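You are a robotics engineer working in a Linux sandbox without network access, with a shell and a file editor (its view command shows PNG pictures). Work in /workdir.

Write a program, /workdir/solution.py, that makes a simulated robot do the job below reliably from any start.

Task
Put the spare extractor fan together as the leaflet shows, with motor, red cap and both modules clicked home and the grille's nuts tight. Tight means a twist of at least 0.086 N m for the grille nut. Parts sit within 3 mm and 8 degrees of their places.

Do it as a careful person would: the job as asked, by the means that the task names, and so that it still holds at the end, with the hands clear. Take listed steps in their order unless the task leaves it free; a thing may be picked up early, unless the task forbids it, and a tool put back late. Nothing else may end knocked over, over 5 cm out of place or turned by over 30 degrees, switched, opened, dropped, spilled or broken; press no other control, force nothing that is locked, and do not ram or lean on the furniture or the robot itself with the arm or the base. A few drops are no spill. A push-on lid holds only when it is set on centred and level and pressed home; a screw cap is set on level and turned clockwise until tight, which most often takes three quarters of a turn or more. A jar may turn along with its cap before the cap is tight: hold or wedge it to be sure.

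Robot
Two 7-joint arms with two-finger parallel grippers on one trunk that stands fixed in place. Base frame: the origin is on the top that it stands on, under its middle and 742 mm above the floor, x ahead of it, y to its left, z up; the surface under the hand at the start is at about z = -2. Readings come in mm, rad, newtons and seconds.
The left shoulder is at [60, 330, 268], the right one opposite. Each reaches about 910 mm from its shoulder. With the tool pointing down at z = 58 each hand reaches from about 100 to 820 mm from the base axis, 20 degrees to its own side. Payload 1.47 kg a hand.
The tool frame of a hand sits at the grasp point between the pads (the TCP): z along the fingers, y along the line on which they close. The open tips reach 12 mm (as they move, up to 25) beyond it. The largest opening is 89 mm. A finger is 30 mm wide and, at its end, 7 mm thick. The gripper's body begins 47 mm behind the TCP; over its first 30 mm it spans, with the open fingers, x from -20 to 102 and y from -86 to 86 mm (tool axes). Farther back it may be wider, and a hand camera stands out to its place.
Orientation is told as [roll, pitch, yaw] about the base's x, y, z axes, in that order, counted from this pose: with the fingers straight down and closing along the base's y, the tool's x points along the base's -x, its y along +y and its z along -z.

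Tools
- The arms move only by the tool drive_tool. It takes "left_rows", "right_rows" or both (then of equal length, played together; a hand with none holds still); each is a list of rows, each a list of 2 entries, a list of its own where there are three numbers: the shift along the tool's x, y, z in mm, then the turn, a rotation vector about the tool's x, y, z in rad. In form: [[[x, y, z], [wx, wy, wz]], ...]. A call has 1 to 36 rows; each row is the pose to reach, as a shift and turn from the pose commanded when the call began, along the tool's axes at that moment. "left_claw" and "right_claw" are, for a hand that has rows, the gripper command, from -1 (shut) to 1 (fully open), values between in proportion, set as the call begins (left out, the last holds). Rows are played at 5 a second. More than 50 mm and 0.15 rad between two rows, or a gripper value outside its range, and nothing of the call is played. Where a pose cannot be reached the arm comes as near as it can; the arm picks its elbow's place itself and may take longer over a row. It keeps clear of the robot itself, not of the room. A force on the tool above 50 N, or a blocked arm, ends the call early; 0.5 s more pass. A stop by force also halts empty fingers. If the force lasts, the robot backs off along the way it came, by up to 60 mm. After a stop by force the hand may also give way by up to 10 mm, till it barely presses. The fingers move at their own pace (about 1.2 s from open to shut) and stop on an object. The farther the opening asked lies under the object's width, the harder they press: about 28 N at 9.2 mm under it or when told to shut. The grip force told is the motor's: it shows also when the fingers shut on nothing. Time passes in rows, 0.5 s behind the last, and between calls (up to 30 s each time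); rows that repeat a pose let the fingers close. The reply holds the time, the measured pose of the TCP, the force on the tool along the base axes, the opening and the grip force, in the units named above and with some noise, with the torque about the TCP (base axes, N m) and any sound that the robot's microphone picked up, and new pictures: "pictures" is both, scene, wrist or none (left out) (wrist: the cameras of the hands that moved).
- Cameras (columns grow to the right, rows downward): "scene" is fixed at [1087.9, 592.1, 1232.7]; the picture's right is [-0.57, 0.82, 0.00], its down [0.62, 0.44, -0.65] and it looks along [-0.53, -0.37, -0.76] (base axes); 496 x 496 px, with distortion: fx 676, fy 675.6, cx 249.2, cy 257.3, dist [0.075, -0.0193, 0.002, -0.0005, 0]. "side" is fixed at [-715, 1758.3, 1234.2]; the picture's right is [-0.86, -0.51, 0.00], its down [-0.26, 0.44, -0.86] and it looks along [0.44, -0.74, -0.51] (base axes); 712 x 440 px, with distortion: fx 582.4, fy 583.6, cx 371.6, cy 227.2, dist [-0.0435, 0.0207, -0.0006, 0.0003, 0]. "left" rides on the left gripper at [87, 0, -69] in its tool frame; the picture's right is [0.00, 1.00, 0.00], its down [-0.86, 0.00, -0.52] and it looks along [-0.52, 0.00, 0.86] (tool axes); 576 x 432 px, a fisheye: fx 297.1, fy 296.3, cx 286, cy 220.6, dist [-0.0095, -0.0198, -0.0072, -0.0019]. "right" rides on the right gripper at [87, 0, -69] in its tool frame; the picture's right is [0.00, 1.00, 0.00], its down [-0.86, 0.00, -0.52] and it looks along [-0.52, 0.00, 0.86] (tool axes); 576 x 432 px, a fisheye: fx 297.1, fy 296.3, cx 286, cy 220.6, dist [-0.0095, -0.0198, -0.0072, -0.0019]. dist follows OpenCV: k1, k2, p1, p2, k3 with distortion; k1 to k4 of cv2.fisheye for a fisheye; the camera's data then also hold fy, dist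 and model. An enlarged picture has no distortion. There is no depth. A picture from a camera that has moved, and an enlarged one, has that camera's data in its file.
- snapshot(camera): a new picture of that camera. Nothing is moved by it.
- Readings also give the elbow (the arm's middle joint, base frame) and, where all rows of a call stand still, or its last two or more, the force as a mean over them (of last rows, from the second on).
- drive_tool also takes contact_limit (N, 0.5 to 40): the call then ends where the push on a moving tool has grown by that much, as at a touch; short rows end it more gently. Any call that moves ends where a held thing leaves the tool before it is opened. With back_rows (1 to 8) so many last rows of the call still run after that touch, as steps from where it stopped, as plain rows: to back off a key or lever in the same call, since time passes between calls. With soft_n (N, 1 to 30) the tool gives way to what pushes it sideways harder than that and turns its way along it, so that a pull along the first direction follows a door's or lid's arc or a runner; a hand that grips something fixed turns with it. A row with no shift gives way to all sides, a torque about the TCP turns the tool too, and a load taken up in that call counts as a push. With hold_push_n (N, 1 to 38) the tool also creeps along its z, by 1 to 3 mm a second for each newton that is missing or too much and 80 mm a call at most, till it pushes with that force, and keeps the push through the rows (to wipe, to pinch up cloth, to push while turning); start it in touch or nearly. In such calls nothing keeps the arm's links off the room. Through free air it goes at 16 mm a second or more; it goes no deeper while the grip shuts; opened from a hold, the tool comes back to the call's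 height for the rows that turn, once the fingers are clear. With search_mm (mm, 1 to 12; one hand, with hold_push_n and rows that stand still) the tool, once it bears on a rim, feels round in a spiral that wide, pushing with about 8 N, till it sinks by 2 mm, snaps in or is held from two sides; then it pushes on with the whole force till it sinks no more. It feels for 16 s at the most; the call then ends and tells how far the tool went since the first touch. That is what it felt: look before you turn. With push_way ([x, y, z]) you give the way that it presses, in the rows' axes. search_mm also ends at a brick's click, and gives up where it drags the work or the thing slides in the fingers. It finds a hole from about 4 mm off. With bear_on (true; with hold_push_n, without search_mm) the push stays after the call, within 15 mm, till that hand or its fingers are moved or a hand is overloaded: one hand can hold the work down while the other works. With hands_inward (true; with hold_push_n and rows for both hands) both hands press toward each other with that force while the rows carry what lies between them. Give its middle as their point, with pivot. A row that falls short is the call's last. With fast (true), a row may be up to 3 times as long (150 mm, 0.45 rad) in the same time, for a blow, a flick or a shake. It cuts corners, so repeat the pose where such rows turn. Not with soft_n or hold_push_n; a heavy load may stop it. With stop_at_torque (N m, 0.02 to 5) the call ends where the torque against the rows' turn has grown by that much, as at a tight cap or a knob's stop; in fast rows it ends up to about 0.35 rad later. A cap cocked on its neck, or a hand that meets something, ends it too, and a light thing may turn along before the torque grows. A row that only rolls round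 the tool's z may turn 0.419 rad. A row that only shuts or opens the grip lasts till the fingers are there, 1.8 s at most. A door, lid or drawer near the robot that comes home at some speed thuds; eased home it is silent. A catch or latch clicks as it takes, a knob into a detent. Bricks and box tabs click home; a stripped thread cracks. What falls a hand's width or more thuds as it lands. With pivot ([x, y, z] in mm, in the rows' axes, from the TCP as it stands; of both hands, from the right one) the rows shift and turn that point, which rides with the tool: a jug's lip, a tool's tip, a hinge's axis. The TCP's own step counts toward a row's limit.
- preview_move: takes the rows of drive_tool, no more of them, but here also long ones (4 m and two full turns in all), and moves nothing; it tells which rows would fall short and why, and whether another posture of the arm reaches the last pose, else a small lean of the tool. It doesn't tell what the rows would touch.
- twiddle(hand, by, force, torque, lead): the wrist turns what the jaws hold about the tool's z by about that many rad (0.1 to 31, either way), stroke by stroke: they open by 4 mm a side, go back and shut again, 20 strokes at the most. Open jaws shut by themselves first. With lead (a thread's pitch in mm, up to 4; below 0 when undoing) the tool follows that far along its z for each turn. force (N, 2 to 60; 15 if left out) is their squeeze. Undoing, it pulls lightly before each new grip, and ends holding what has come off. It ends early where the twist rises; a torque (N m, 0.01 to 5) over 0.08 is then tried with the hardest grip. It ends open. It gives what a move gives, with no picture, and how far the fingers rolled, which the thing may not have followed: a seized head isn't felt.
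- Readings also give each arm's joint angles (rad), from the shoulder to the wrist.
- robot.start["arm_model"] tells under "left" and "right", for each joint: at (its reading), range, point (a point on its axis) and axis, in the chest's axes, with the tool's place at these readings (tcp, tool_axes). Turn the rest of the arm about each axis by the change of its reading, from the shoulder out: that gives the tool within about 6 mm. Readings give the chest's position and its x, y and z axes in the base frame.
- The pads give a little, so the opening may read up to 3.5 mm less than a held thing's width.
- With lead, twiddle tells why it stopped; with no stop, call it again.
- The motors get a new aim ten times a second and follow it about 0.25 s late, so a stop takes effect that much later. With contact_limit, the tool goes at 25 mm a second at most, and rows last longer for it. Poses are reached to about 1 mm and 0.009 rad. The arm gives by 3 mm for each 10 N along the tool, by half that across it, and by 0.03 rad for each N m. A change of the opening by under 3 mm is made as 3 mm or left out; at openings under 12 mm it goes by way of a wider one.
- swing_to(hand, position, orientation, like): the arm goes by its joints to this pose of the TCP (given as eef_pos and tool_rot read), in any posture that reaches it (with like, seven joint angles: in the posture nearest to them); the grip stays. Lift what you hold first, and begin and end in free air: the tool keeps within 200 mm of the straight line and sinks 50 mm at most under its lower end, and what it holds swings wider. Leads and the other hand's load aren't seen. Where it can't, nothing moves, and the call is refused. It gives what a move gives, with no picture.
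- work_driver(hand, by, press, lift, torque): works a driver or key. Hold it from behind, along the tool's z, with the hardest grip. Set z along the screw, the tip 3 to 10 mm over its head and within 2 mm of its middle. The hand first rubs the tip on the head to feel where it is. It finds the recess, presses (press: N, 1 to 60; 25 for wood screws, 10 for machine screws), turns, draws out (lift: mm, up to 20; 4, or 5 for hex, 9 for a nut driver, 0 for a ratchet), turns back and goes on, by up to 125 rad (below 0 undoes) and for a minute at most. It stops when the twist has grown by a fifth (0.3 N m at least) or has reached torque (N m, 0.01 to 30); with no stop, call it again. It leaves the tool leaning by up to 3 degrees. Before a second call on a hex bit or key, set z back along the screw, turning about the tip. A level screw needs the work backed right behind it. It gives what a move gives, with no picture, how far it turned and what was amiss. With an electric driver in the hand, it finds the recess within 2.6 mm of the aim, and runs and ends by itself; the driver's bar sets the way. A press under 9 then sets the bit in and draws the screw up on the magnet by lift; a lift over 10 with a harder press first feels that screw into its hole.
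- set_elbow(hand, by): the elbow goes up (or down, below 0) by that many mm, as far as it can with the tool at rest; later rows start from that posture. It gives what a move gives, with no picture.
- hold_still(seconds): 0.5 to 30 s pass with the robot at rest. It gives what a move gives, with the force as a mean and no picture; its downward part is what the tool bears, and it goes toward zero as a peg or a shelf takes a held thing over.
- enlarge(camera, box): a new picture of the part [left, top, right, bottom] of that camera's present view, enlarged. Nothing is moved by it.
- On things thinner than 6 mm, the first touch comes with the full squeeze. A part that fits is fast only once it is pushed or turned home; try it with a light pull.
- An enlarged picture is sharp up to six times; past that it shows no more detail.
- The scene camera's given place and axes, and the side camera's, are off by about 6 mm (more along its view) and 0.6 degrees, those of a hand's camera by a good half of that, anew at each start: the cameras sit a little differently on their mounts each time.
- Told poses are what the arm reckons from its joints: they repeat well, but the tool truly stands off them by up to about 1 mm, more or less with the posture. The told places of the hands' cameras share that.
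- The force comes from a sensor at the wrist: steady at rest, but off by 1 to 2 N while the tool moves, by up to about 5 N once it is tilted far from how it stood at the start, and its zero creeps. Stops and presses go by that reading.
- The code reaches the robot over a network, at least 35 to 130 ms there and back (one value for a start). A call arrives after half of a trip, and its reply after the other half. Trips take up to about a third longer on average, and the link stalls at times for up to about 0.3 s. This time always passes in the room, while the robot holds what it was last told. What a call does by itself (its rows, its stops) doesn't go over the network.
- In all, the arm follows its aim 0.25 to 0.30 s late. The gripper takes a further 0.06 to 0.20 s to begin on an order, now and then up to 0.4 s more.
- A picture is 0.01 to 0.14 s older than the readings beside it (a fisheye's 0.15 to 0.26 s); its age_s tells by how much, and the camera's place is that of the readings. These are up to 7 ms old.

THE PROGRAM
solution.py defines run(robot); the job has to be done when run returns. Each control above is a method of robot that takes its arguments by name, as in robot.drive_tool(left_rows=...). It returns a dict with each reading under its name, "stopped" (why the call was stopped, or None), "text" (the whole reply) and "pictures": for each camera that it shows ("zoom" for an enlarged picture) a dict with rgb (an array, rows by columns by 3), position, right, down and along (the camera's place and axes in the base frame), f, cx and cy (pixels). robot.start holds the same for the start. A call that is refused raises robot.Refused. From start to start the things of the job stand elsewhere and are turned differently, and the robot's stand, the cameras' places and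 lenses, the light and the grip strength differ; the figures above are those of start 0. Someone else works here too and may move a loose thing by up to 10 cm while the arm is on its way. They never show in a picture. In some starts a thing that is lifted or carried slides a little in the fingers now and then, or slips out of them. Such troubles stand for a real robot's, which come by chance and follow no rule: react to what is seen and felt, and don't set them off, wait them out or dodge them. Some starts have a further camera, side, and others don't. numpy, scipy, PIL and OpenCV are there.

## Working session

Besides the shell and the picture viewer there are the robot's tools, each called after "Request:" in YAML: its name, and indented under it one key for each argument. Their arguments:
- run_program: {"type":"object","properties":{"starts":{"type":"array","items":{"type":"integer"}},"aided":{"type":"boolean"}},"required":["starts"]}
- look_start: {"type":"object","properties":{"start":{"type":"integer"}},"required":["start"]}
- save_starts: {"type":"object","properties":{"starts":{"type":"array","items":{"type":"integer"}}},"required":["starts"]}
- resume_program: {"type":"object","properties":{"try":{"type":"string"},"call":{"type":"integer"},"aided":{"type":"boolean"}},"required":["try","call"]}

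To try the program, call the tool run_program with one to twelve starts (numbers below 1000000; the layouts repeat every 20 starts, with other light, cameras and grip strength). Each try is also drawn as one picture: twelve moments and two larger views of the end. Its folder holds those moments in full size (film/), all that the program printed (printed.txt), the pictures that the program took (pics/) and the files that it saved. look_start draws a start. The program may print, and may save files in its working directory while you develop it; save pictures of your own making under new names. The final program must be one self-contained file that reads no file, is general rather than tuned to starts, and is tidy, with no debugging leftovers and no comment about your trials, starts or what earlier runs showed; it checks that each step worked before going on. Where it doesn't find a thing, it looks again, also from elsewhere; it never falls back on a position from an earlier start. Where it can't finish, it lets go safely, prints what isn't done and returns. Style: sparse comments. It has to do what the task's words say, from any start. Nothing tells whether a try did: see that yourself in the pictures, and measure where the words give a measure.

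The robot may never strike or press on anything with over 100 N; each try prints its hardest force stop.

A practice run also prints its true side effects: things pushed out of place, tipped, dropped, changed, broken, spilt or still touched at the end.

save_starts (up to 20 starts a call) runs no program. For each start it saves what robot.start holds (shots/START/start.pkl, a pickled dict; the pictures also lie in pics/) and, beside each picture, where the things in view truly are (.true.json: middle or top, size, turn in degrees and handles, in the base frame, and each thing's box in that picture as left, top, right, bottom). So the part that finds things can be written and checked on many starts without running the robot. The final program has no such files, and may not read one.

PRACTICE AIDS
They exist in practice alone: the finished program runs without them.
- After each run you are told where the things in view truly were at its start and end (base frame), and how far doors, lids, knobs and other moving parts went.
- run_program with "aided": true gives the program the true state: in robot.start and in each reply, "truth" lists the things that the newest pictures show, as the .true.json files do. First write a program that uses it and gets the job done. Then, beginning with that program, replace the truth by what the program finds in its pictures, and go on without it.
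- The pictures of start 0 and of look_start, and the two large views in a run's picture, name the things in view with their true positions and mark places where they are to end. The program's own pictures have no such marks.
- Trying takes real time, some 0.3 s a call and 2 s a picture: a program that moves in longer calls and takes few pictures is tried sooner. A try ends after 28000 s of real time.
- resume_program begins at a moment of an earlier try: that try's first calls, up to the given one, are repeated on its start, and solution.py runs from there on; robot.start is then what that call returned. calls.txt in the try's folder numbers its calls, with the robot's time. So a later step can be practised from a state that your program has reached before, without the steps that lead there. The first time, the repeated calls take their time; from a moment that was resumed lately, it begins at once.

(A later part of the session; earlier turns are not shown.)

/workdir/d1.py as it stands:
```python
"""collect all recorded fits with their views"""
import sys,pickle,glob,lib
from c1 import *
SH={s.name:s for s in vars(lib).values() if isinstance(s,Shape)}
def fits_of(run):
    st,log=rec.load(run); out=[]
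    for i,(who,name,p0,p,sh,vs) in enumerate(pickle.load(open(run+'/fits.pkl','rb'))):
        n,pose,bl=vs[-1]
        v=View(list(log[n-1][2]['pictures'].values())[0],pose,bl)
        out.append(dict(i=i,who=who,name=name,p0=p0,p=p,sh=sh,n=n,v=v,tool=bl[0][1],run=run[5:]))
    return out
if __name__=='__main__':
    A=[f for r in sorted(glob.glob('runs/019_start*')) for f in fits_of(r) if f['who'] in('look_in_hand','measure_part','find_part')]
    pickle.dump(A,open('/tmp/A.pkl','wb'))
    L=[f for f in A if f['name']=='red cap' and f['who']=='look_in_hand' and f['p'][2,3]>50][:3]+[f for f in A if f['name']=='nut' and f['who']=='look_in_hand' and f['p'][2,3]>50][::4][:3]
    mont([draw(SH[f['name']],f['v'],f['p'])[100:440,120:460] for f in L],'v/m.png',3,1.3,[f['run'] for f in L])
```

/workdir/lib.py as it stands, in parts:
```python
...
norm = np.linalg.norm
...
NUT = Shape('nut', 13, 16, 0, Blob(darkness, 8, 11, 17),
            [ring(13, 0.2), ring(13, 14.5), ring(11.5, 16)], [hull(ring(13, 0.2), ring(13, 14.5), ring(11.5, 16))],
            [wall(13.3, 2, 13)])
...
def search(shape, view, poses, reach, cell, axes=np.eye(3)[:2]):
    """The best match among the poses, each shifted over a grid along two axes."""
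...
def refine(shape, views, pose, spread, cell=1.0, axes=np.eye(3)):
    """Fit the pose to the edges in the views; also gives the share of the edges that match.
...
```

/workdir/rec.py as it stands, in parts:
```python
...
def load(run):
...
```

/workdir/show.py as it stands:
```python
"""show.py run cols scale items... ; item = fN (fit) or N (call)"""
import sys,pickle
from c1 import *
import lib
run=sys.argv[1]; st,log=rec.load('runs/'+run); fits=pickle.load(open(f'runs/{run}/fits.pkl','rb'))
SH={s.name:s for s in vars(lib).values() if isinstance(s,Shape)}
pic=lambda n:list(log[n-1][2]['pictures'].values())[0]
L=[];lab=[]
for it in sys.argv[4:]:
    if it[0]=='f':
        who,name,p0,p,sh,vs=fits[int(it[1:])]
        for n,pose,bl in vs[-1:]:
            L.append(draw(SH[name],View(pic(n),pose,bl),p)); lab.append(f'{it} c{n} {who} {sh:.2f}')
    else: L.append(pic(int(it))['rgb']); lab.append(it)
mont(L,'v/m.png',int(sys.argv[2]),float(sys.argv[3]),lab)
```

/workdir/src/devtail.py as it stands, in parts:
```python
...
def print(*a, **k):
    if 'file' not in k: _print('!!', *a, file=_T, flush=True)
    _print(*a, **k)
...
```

Request:
run_program:
  starts: [1,3,6,8]
  aided: true

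```text
start 1: the program ran to its end; ended at 263 s after 196 calls; force stops 0; side effects: none; picture: runs/020_start1/film.png
truly, at the start (base frame, mm): spare fan housing middle [336.0, -15.0, 43.0], turned -96.0 degrees; fan impeller middle [440.0, 342.0, 13.0], turned -93.0 degrees; fan grille middle [344.0, -273.0, 24.0], turned -92.0 degrees; fan motor middle [311.0, 233.0, 33.0], turned -93.0 degrees; impeller cap middle [317.0, 303.0, 10.0], turned -93.0 degrees; timer module middle [321.0, 373.0, 20.0], turned -93.0 degrees; damp sensor module middle [433.0, 226.0, 20.0], turned -93.0 degrees; grille nut middle [223.0, -219.0, 10.0], turned -92.0 degrees; grille nut middle [219.0, -319.0, 10.0], turned -92.0 degrees; fan parts tray middle [377.0, 294.0, 4.0], turned -93.0 degrees; fan leaflet middle [614.0, -10.0, 131.0], turned -92.0 degrees; fan cover tray middle [299.0, -272.0, 4.0], turned -92.0 degrees
truly, at the end (base frame, mm): spare fan housing middle [336.0, -15.0, 43.0], turned -96.0 degrees; fan impeller middle [497.0, 131.0, 14.0], turned -164.0 degrees; fan grille middle [337.0, -53.0, 80.0], turned -93.0 degrees; fan motor middle [323.0, 117.0, 29.0], turned -96.0 degrees; impeller cap middle [371.0, -10.0, 9.0], turned 106.0 degrees; timer module middle [382.0, 311.0, 14.0], turned -178.0 degrees; damp sensor module middle [338.0, -13.0, 25.0], turned 154.0 degrees; grille nut middle [298.0, -117.0, 11.0], turned -14.0 degrees; grille nut middle [234.0, -170.0, 10.0], turned -52.0 degrees; fan leaflet middle [614.0, -10.0, 131.0], turned -92.0 degrees; fan cover tray middle [299.0, -272.0, 4.0], turned -92.0 degrees; fan parts tray middle [377.0, 295.0, 4.0], turned -93.0 degrees; guest washing tub middle [514.0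, -72.0, -157.0], turned -124.0 degrees
truly, parts that move: teal welcome box left outer wall turns from 90 (shut) to 0 (open) degrees: -0 at the start, -0 to -0 on the way, -0 at the end; teal welcome box left wall top turns from 90 (shut) to 0 (open) degrees: -0 at the start, -0 to -0 on the way, -0 at the end; teal welcome box left inner wall turns from 90 (shut) to 0 (open) degrees: -0 at the start, -0 to -0 on the way, -0 at the end
D timer  0.1 ([58, -24], 'z', 3, 'tilt', 90)
D damp s 0.7 ([-30, -38], 'z', 2, 'tilt', 135)
D red ca 1.0 ([34, -9], 'z', -4, 'tilt', 133)
D impell 0.7 ([15, 55], 'z', -1, 'tilt', 180)
D motor 0.4 ([1, -22], 'z', -1, 'tilt', 0)
D second 0.6 ([-16, 32], 'z', -7, 'tilt', 86)
D first  0.4 ([-13, 11], 'z', 3, 'tilt', 0)
D grille 0.8 ([0, 11], 'z', 49, 'tilt', 7)
wall 354 cpu 12

start 3: the program ran to its end; ended at 290 s after 229 calls; force stops 0; side effects: none; picture: runs/020_start3/film.png
truly, at the start (base frame, mm): spare fan housing middle [338.0, 48.0, 36.0], turned -88.0 degrees; fan impeller middle [387.0, 365.0, 6.0], turned -87.0 degrees; fan grille middle [335.0, -226.0, 17.0], turned -70.0 degrees; fan motor middle [270.0, 244.0, 26.0], turned -87.0 degrees; impeller cap middle [269.0, 314.0, 2.0], turned -87.0 degrees; timer module middle [266.0, 384.0, 12.0], turned -87.0 degrees; damp sensor module middle [392.0, 249.0, 12.0], turned -87.0 degrees; grille nut middle [202.0, -221.0, 3.0], turned -70.0 degrees; grille nut middle [236.0, -315.0, 3.0], turned -70.0 degrees; fan leaflet middle [596.0, 80.0, 123.0], turned -87.0 degrees; fan parts tray middle [329.0, 312.0, -3.0], turned -87.0 degrees; fan cover tray middle [292.0, -242.0, -3.0], turned -70.0 degrees
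truly, at the end (base frame, mm): spare fan housing middle [338.0, 47.0, 36.0], turned -88.0 degrees; fan impeller middle [372.0, 187.0, 12.0], turned -90.0 degrees; fan grille middle [340.0, -60.0, 56.0], turned -63.0 degrees; fan motor middle [299.0, 167.0, 22.0], turned -91.0 degrees; impeller cap middle [332.0, 84.0, 3.0], turned -162.0 degrees; timer module middle [350.0, 257.0, 12.0], turned -79.0 degrees; damp sensor module middle [335.0, 48.0, 17.0], turned 50.0 degrees; grille nut middle [333.0, -121.0, 3.0], turned -105.0 degrees; grille nut middle [236.0, -315.0, 3.0], turned -70.0 degrees; fan leaflet middle [596.0, 80.0, 123.0], turned -87.0 degrees; fan cover tray middle [292.0, -242.0, -3.0], turned -70.0 degrees; fan parts tray middle [329.0, 313.0, -3.0], turned -88.0 degrees; guest washing tub middle [548.0, 3.0, -164.0], turned -102.0 degrees
truly, parts that move: teal welcome box left inner wall turns from 90 (shut) to 0 (open) degrees: -0 at the start, -0 to -0 on the way, -0 at the end
D timer  0.4 ([56, -24], 'z', 2, 'tilt', 179)
D damp s 0.8 ([-21, 15], 'z', 2, 'tilt', 38)
D red ca 0.8 ([6, -14], 'z', -6, 'tilt', 90)
D impell 0.4 ([5, -51], 'z', -2, 'tilt', 15)
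D motor 0.3 ([6, -13], 'z', -1, 'tilt', 0)
D second 0.9 ([-71, -83], 'z', -2, 'tilt', 90)
the nut was not found
D grille 0.7 ([3, -36], 'z', 4, 'tilt', 21)
wall 396 cpu 12

start 6: the program ran to its end; ended at 296 s after 234 calls; force stops 0; side effects: none; picture: runs/020_start6/film.png
truly, at the start (base frame, mm): spare fan housing middle [315.0, 93.0, 39.0], turned -95.0 degrees; fan impeller middle [424.0, 385.0, 9.0], turned -100.0 degrees; fan grille middle [337.0, -210.0, 20.0], turned -102.0 degrees; fan motor middle [283.0, 293.0, 29.0], turned -100.0 degrees; impeller cap middle [298.0, 361.0, 5.0], turned -100.0 degrees; timer module middle [310.0, 430.0, 15.0], turned -100.0 degrees; damp sensor module middle [403.0, 271.0, 15.0], turned -100.0 degrees; grille nut middle [227.0, -135.0, 6.0], turned -102.0 degrees; grille nut middle [206.0, -233.0, 6.0], turned -102.0 degrees; fan cover tray middle [293.0, -200.0, 0.0], turned -102.0 degrees; fan leaflet middle [596.0, 61.0, 126.0], turned -96.0 degrees; fan parts tray middle [356.0, 346.0, 0.0], turned -100.0 degrees
truly, at the end (base frame, mm): spare fan housing middle [312.0, 91.0, 39.0], turned -92.0 degrees; fan impeller middle [347.0, 147.0, 55.0], turned -55.0 degrees; fan grille middle [337.0, -210.0, 20.0], turned -102.0 degrees; fan motor middle [358.0, 218.0, 16.0], turned -17.0 degrees; impeller cap middle [381.0, 240.0, 5.0], turned -133.0 degrees; timer module middle [371.0, 308.0, 15.0], turned -114.0 degrees; damp sensor module middle [402.0, 256.0, 14.0], turned -167.0 degrees; grille nut middle [227.0, -135.0, 6.0], turned -102.0 degrees; grille nut middle [206.0, -233.0, 6.0], turned -102.0 degrees; fan cover tray middle [293.0, -200.0, 0.0], turned -102.0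 degrees; fan parts tray middle [357.0, 350.0, 0.0], turned -100.0 degrees; fan leaflet middle [596.0, 61.0, 126.0], turned -96.0 degrees; ironing tray middle [496.0, -331.0, -194.0], turned -95.0 degrees
truly, parts that move: teal welcome box left outer wall turns from 90 (shut) to 0 (open) degrees: -0 at the start, -0 to -0 on the way, -0 at the end; teal welcome box left wall top turns from 90 (shut) to 0 (open) degrees: -0 at the start, -0 to -0 on the way, -0 at the end; teal welcome box left inner wall turns from 90 (shut) to 0 (open) degrees: -0 at the start, -0 to -0 on the way, -0 at the end
D timer  0.5 ([54, 9], 'z', 4, 'tilt', 180)
D damp s 0.2 ([-17, 43], 'z', 4, 'tilt', 90)
D red ca 0.2 ([64, -60], 'z', -1, 'tilt', 146)
D impell 0.8 ([-3, -2], 'z', 50, 'tilt', 0)
D motor 0.4 ([60, 8], 'z', -4, 'tilt', 90)
the fingers missed the nut
the fingers missed the nut
the fingers missed the grille
wall 389 cpu 13

start 8: the program ran to its end; ended at 265 s after 168 calls; force stops 0; side effects: none; picture: runs/020_start8/film.png
truly, at the start (base frame, mm): spare fan housing middle [330.0, 64.0, 44.0], turned -95.0 degrees; fan impeller middle [394.0, 367.0, 14.0], turned -94.0 degrees; fan grille middle [339.0, -212.0, 25.0], turned -103.0 degrees; fan motor middle [263.0, 260.0, 34.0], turned -94.0 degrees; impeller cap middle [271.0, 330.0, 11.0], turned -94.0 degrees; timer module middle [276.0, 400.0, 21.0], turned -94.0 degrees; damp sensor module middle [385.0, 252.0, 21.0], turned -94.0 degrees; grille nut middle [230.0, -136.0, 11.0], turned -103.0 degrees; grille nut middle [207.0, -233.0, 11.0], turned -103.0 degrees; fan parts tray middle [330.0, 321.0, 5.0], turned -94.0 degrees; fan cover tray middle [295.0, -202.0, 5.0],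 turned -103.0 degrees; fan leaflet middle [597.0, 85.0, 132.0], turned -89.0 degrees
truly, at the end (base frame, mm): spare fan housing middle [331.0, 66.0, 44.0], turned -96.0 degrees; fan impeller middle [359.0, 208.0, 21.0], turned -95.0 degrees; fan grille middle [324.0, -151.0, 31.0], turned -85.0 degrees; fan motor middle [319.0, 96.0, 72.0], turned -94.0 degrees; impeller cap middle [290.0, 230.0, 15.0], turned -149.0 degrees; timer module middle [395.0, 311.0, 21.0], turned -92.0 degrees; damp sensor module middle [319.0, 91.0, 29.0], turned -66.0 degrees; grille nut middle [230.0, -136.0, 11.0], turned -103.0 degrees; grille nut middle [271.0, -50.0, 8.0], turned -5.0 degrees; fan cover tray middle [295.0, -203.0, 5.0], turned -103.0 degrees; fan leaflet middle [597.0, 85.0, 132.0], turned -89.0 degrees; fan parts tray middle [330.0, 321.0, 5.0], turned -94.0 degrees
D timer  0.5 ([91, 33], 'z', 3, 'tilt', 179)
D damp s 0.6 ([-32, -18], 'z', 13, 'tilt', 101)
D red ca 0.4 ([-6, 11], 'z', -3, 'tilt', 84)
D impell 0.5 ([0, -2], 'z', -2, 'tilt', 18)
D motor 0.7 ([6, -23], 'z', 38, 'tilt', 7)
D second 0.1 ([-6, -1], 'z', 3, 'tilt', 0)
D first  0.5 ([30, -8], 'z', -1, 'tilt', 180)
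D grille 0.2 ([-12, -5], 'z', 3, 'tilt', 4)
wall 344 cpu 11
```

```bash
cd /workdir && grep "# calibrate" runs/020_start6/trace.txt; grep -E "fit .* find_part nut" runs/020_start3/trace.txt | awk '{printf "f%s(%d,%d %s) ",$2,$5,$6,$NF}'; echo; python3 - <<'EOF'
import json,glob
for s in (0,2,5,11,13):
    f=glob.glob(f'shots/{s}/**/*scene*.true.json',recursive=True)[0]; d=json.load(open(f))['things']
    print(s,[(t['name'][:14],t['centre'],t['size']) for t in d if t['centre'][2]>-30 and not any(k in t['name'] for k in ('nut','module','impeller','motor','grille','housing'))])
EOF
```

```text
  # calibrate left mount -2.0 -3.8 3.3 0.1 0.2 0.0 housing 315.0 92.7 -5.9 0.0 0.0 -4.5
  # calibrate right mount 6.1 14.0 -17.9 -0.2 -0.1 0.1 housing 312.4 90.7 16.2 0.0 0.0 -2.8
f44(450,201 0.24) f45(240,-151 0.10) f46(274,-130 0.11) f47(340,-359 0.17) f48(303,-120 0.09) f49(236,-313 0.49) f50(204,-213 0.36) f51(442,413 0.18) f52(108,-265 0.19) f53(287,-129 0.21) f54(440,-300 0.30) f55(369,-330 0.22) f56(403,-50 0.29) f57(537,-36 0.45) f58(419,-311 0.26) f59(441,410 0.23) f60(444,188 0.20) f61(248,90 0.09) f62(241,-143 0.08) f63(202,-220 0.84) f69(307,-119 0.23) f70(324,-111 0.14) f71(450,201 0.28) f72(241,-150 0.10) f73(344,-338 0.15) f74(235,-313 0.37) f75(306,-126 0.39) f76(331,-112 0.40) f77(108,-265 0.16) f78(441,414 0.20) f79(439,-300 0.31) f80(375,-327 0.18) f81(403,-316 0.24) f82(316,-347 0.22) f83(402,-53 0.32) f84(304,-121 0.21) f85(332,-111 0.29) f86(441,410 0.20) f87(249,88 0.11) f88(444,187 0.15) f89(236,-312 0.36) f90(311,-126 0.43) f91(396,163 0.19) f92(344,241 0.27) f93(122,373 0.15) 
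0 [('fan leaflet', [617.0, 66.0, 130.0], [420.0, 193.0, 265.0]), ('fan parts tray', [366.0, 335.0, 4.0], [240.0, 270.0, 12.0]), ('fan cover tray', [287.0, -215.0, 4.0], [240.0, 270.0, 12.0])]
2 [('fan cover tray', [306.0, -206.0, -2.0], [240.0, 270.0, 12.0]), ('fan leaflet', [534.0, 115.0, 125.0], [420.0, 193.0, 265.0]), ('fan parts tray', [257.0, 359.0, -2.0], [240.0, 270.0, 12.0])]
5 [('fan leaflet', [562.0, 84.0, 130.0], [420.0, 193.0, 265.0]), ('fan cover tray', [294.0, -285.0, 3.0], [240.0, 270.0, 12.0]), ('fan parts tray', [281.0, 284.0, 3.0], [240.0, 270.0, 12.0])]
11 [('fan leaflet', [557.0, 45.0, 129.0], [420.0, 193.0, 265.0]), ('fan cover tray', [289.0, -261.0, 3.0], [240.0, 270.0, 12.0]), ('fan parts tray', [277.0, 294.0, 3.0], [240.0, 270.0, 12.0])]
13 [('fan cover tray', [357.0, -321.0, -2.0], [240.0, 270.0, 12.0]), ('fan leaflet', [602.0, -28.0, 125.0], [420.0, 193.0, 265.0]), ('fan parts tray', [315.0, 235.0, -2.0], [240.0, 270.0, 12.0])]
```

View /workdir/start0/pics/000_scene.png

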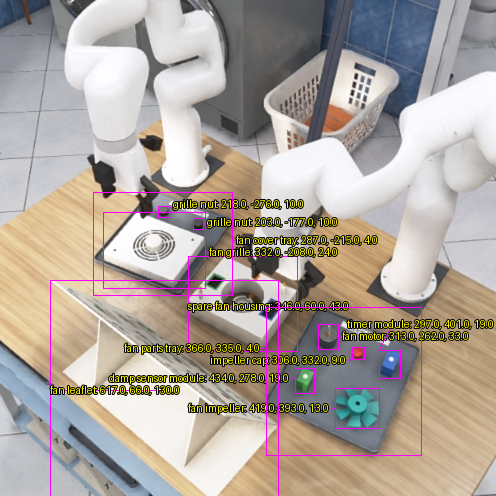

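```bash
cd /workdir && python3 show.py 020_start3 4 0.6 f49 f50 f63 f74
```

```text
(no output)
```

View /workdir/v/m.png

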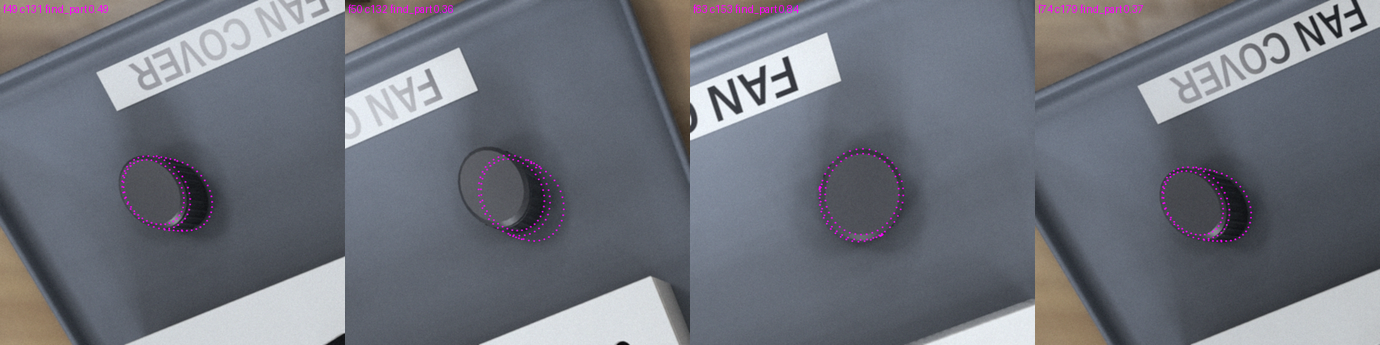

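```bash
cd /workdir && grep "# calibrate" runs/020_start3/trace.txt; cat > d6.py <<'EOF'
from d1 import *
from arm import layout
import json
B=[]
for r in sorted(glob.glob('runs/0[12][90]_start*')+glob.glob('runs/017_start*')):
    if '010_' in r: continue
    s=int(r.split('start')[1])%20
    T=json.load(open(glob.glob(f'shots/{s}/**/*scene*.true.json',recursive=True)[0]))['things']
    nuts=np.array([t['centre'][:2] for t in T if 'nut' in t['name']])
    for f in fits_of(r):
        if f['who']=='find_part' and f['name']=='nut':
            f['nuts']=nuts; B.append(f)
pickle.dump(B,open('/tmp/B.pkl','wb')); print(len(B))
EOF
python3 d6.py; cat > d7.py <<'EOF'
from d1 import *
B=pickle.load(open('/tmp/B.pkl','rb'))
for cell,blur in ((1,0),(0.7,0),(0.5,0)):
    good=[];bad=[]
    for f in B:
        v=f['v']; p=search(NUT,v,[f['p0']],28,cell); p,sh=refine(NUT,[v],p,[5,5,1,.005,.005,.1],cell)
        if not len(f['nuts']): continue
        e=norm(f['nuts']-p[:2,3],axis=1).min(); e0=norm(f['nuts']-f['p0'][:2,3],axis=1).min()
        if e0<28: good.append(f"{f['run'][-2:]}:{sh:.2f}"+('!' if e>3 else ''))
        else: bad.append(round(sh,2))
    print(cell,*good); print('  false',sorted(bad)[::-1][:14])
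EOF
python3 d7.py
```

```text
  # calibrate left mount 2.9 -3.7 -1.1 0.2 0.1 0.1 housing 338.2 47.7 -8.5 0.0 0.0 1.8
  # calibrate right mount 0.7 3.4 -2.5 0.1 0.1 -0.6 housing 337.9 46.5 -9.1 0.0 0.0 2.2
183
1 t0:0.80 t0:0.93 16:0.84 16:0.97 t4:0.94 t4:0.92 21:0.91 21:0.98 23:0.83 23:0.75 23:0.87 25:0.85 25:0.84 26:0.85 26:0.95 27:0.98 27:0.88 31:0.80 31:0.83 31:0.94 31:0.80 31:0.92 31:0.91 33:0.97 33:0.94 33:0.92 t1:0.86 t1:0.93 t1:0.87 t3:0.92 t3:0.98 t3:0.84 t3:0.89 t3:0.89 t6:0.94! t6:0.91! t6:0.95! t6:0.91! t8:0.88 t8:0.88!
  false [np.float64(0.67), np.float64(0.62), np.float64(0.62), np.float64(0.59), np.float64(0.58), np.float64(0.57), np.float64(0.55), np.float64(0.53), np.float64(0.5), np.float64(0.49), np.float64(0.48), np.float64(0.48), np.float64(0.46), np.float64(0.45)]
0.7 t0:0.80 t0:0.93 16:0.84 16:0.97 t4:0.94 t4:0.92 21:0.91 21:0.98 23:0.83 23:0.75 23:0.87 25:0.85 25:0.84 26:0.84 26:0.95 27:0.98 27:0.88 31:0.79 31:0.83 31:0.94 31:0.80 31:0.92 31:0.91 33:0.97 33:0.94 33:0.92 t1:0.85 t1:0.93 t1:0.87 t3:0.92 t3:0.98 t3:0.84 t3:0.89 t3:0.89 t6:0.94! t6:0.91! t6:0.95! t6:0.91! t8:0.88 t8:0.89!
  false [np.float64(0.69), np.float64(0.67), np.float64(0.65), np.float64(0.64), np.float64(0.58), np.float64(0.57), np.float64(0.54), np.float64(0.51), np.float64(0.49), np.float64(0.48), np.float64(0.48), np.float64(0.47), np.float64(0.46), np.float64(0.46)]
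0.5 t0:0.80 t0:0.93 16:0.84 16:0.97 t4:0.94 t4:0.92 21:0.91 21:0.98 23:0.83 23:0.75 23:0.87 25:0.85 25:0.84 26:0.84 26:0.95 27:0.98 27:0.87 31:0.78 31:0.83 31:0.94 31:0.81 31:0.92 31:0.91 33:0.97 33:0.94 33:0.92 t1:0.86 t1:0.93 t1:0.87 t3:0.92 t3:0.98 t3:0.84 t3:0.89 t3:0.89 t6:0.94! t6:0.91! t6:0.95! t6:0.90! t8:0.88 t8:0.88!
  false [np.float64(0.63), np.float64(0.62), np.float64(0.62), np.float64(0.62), np.float64(0.6), np.float64(0.58), np.float64(0.56), np.float64(0.53), np.float64(0.52), np.float64(0.5), np.float64(0.49), np.float64(0.48), np.float64(0.47), np.float64(0.47)]
```

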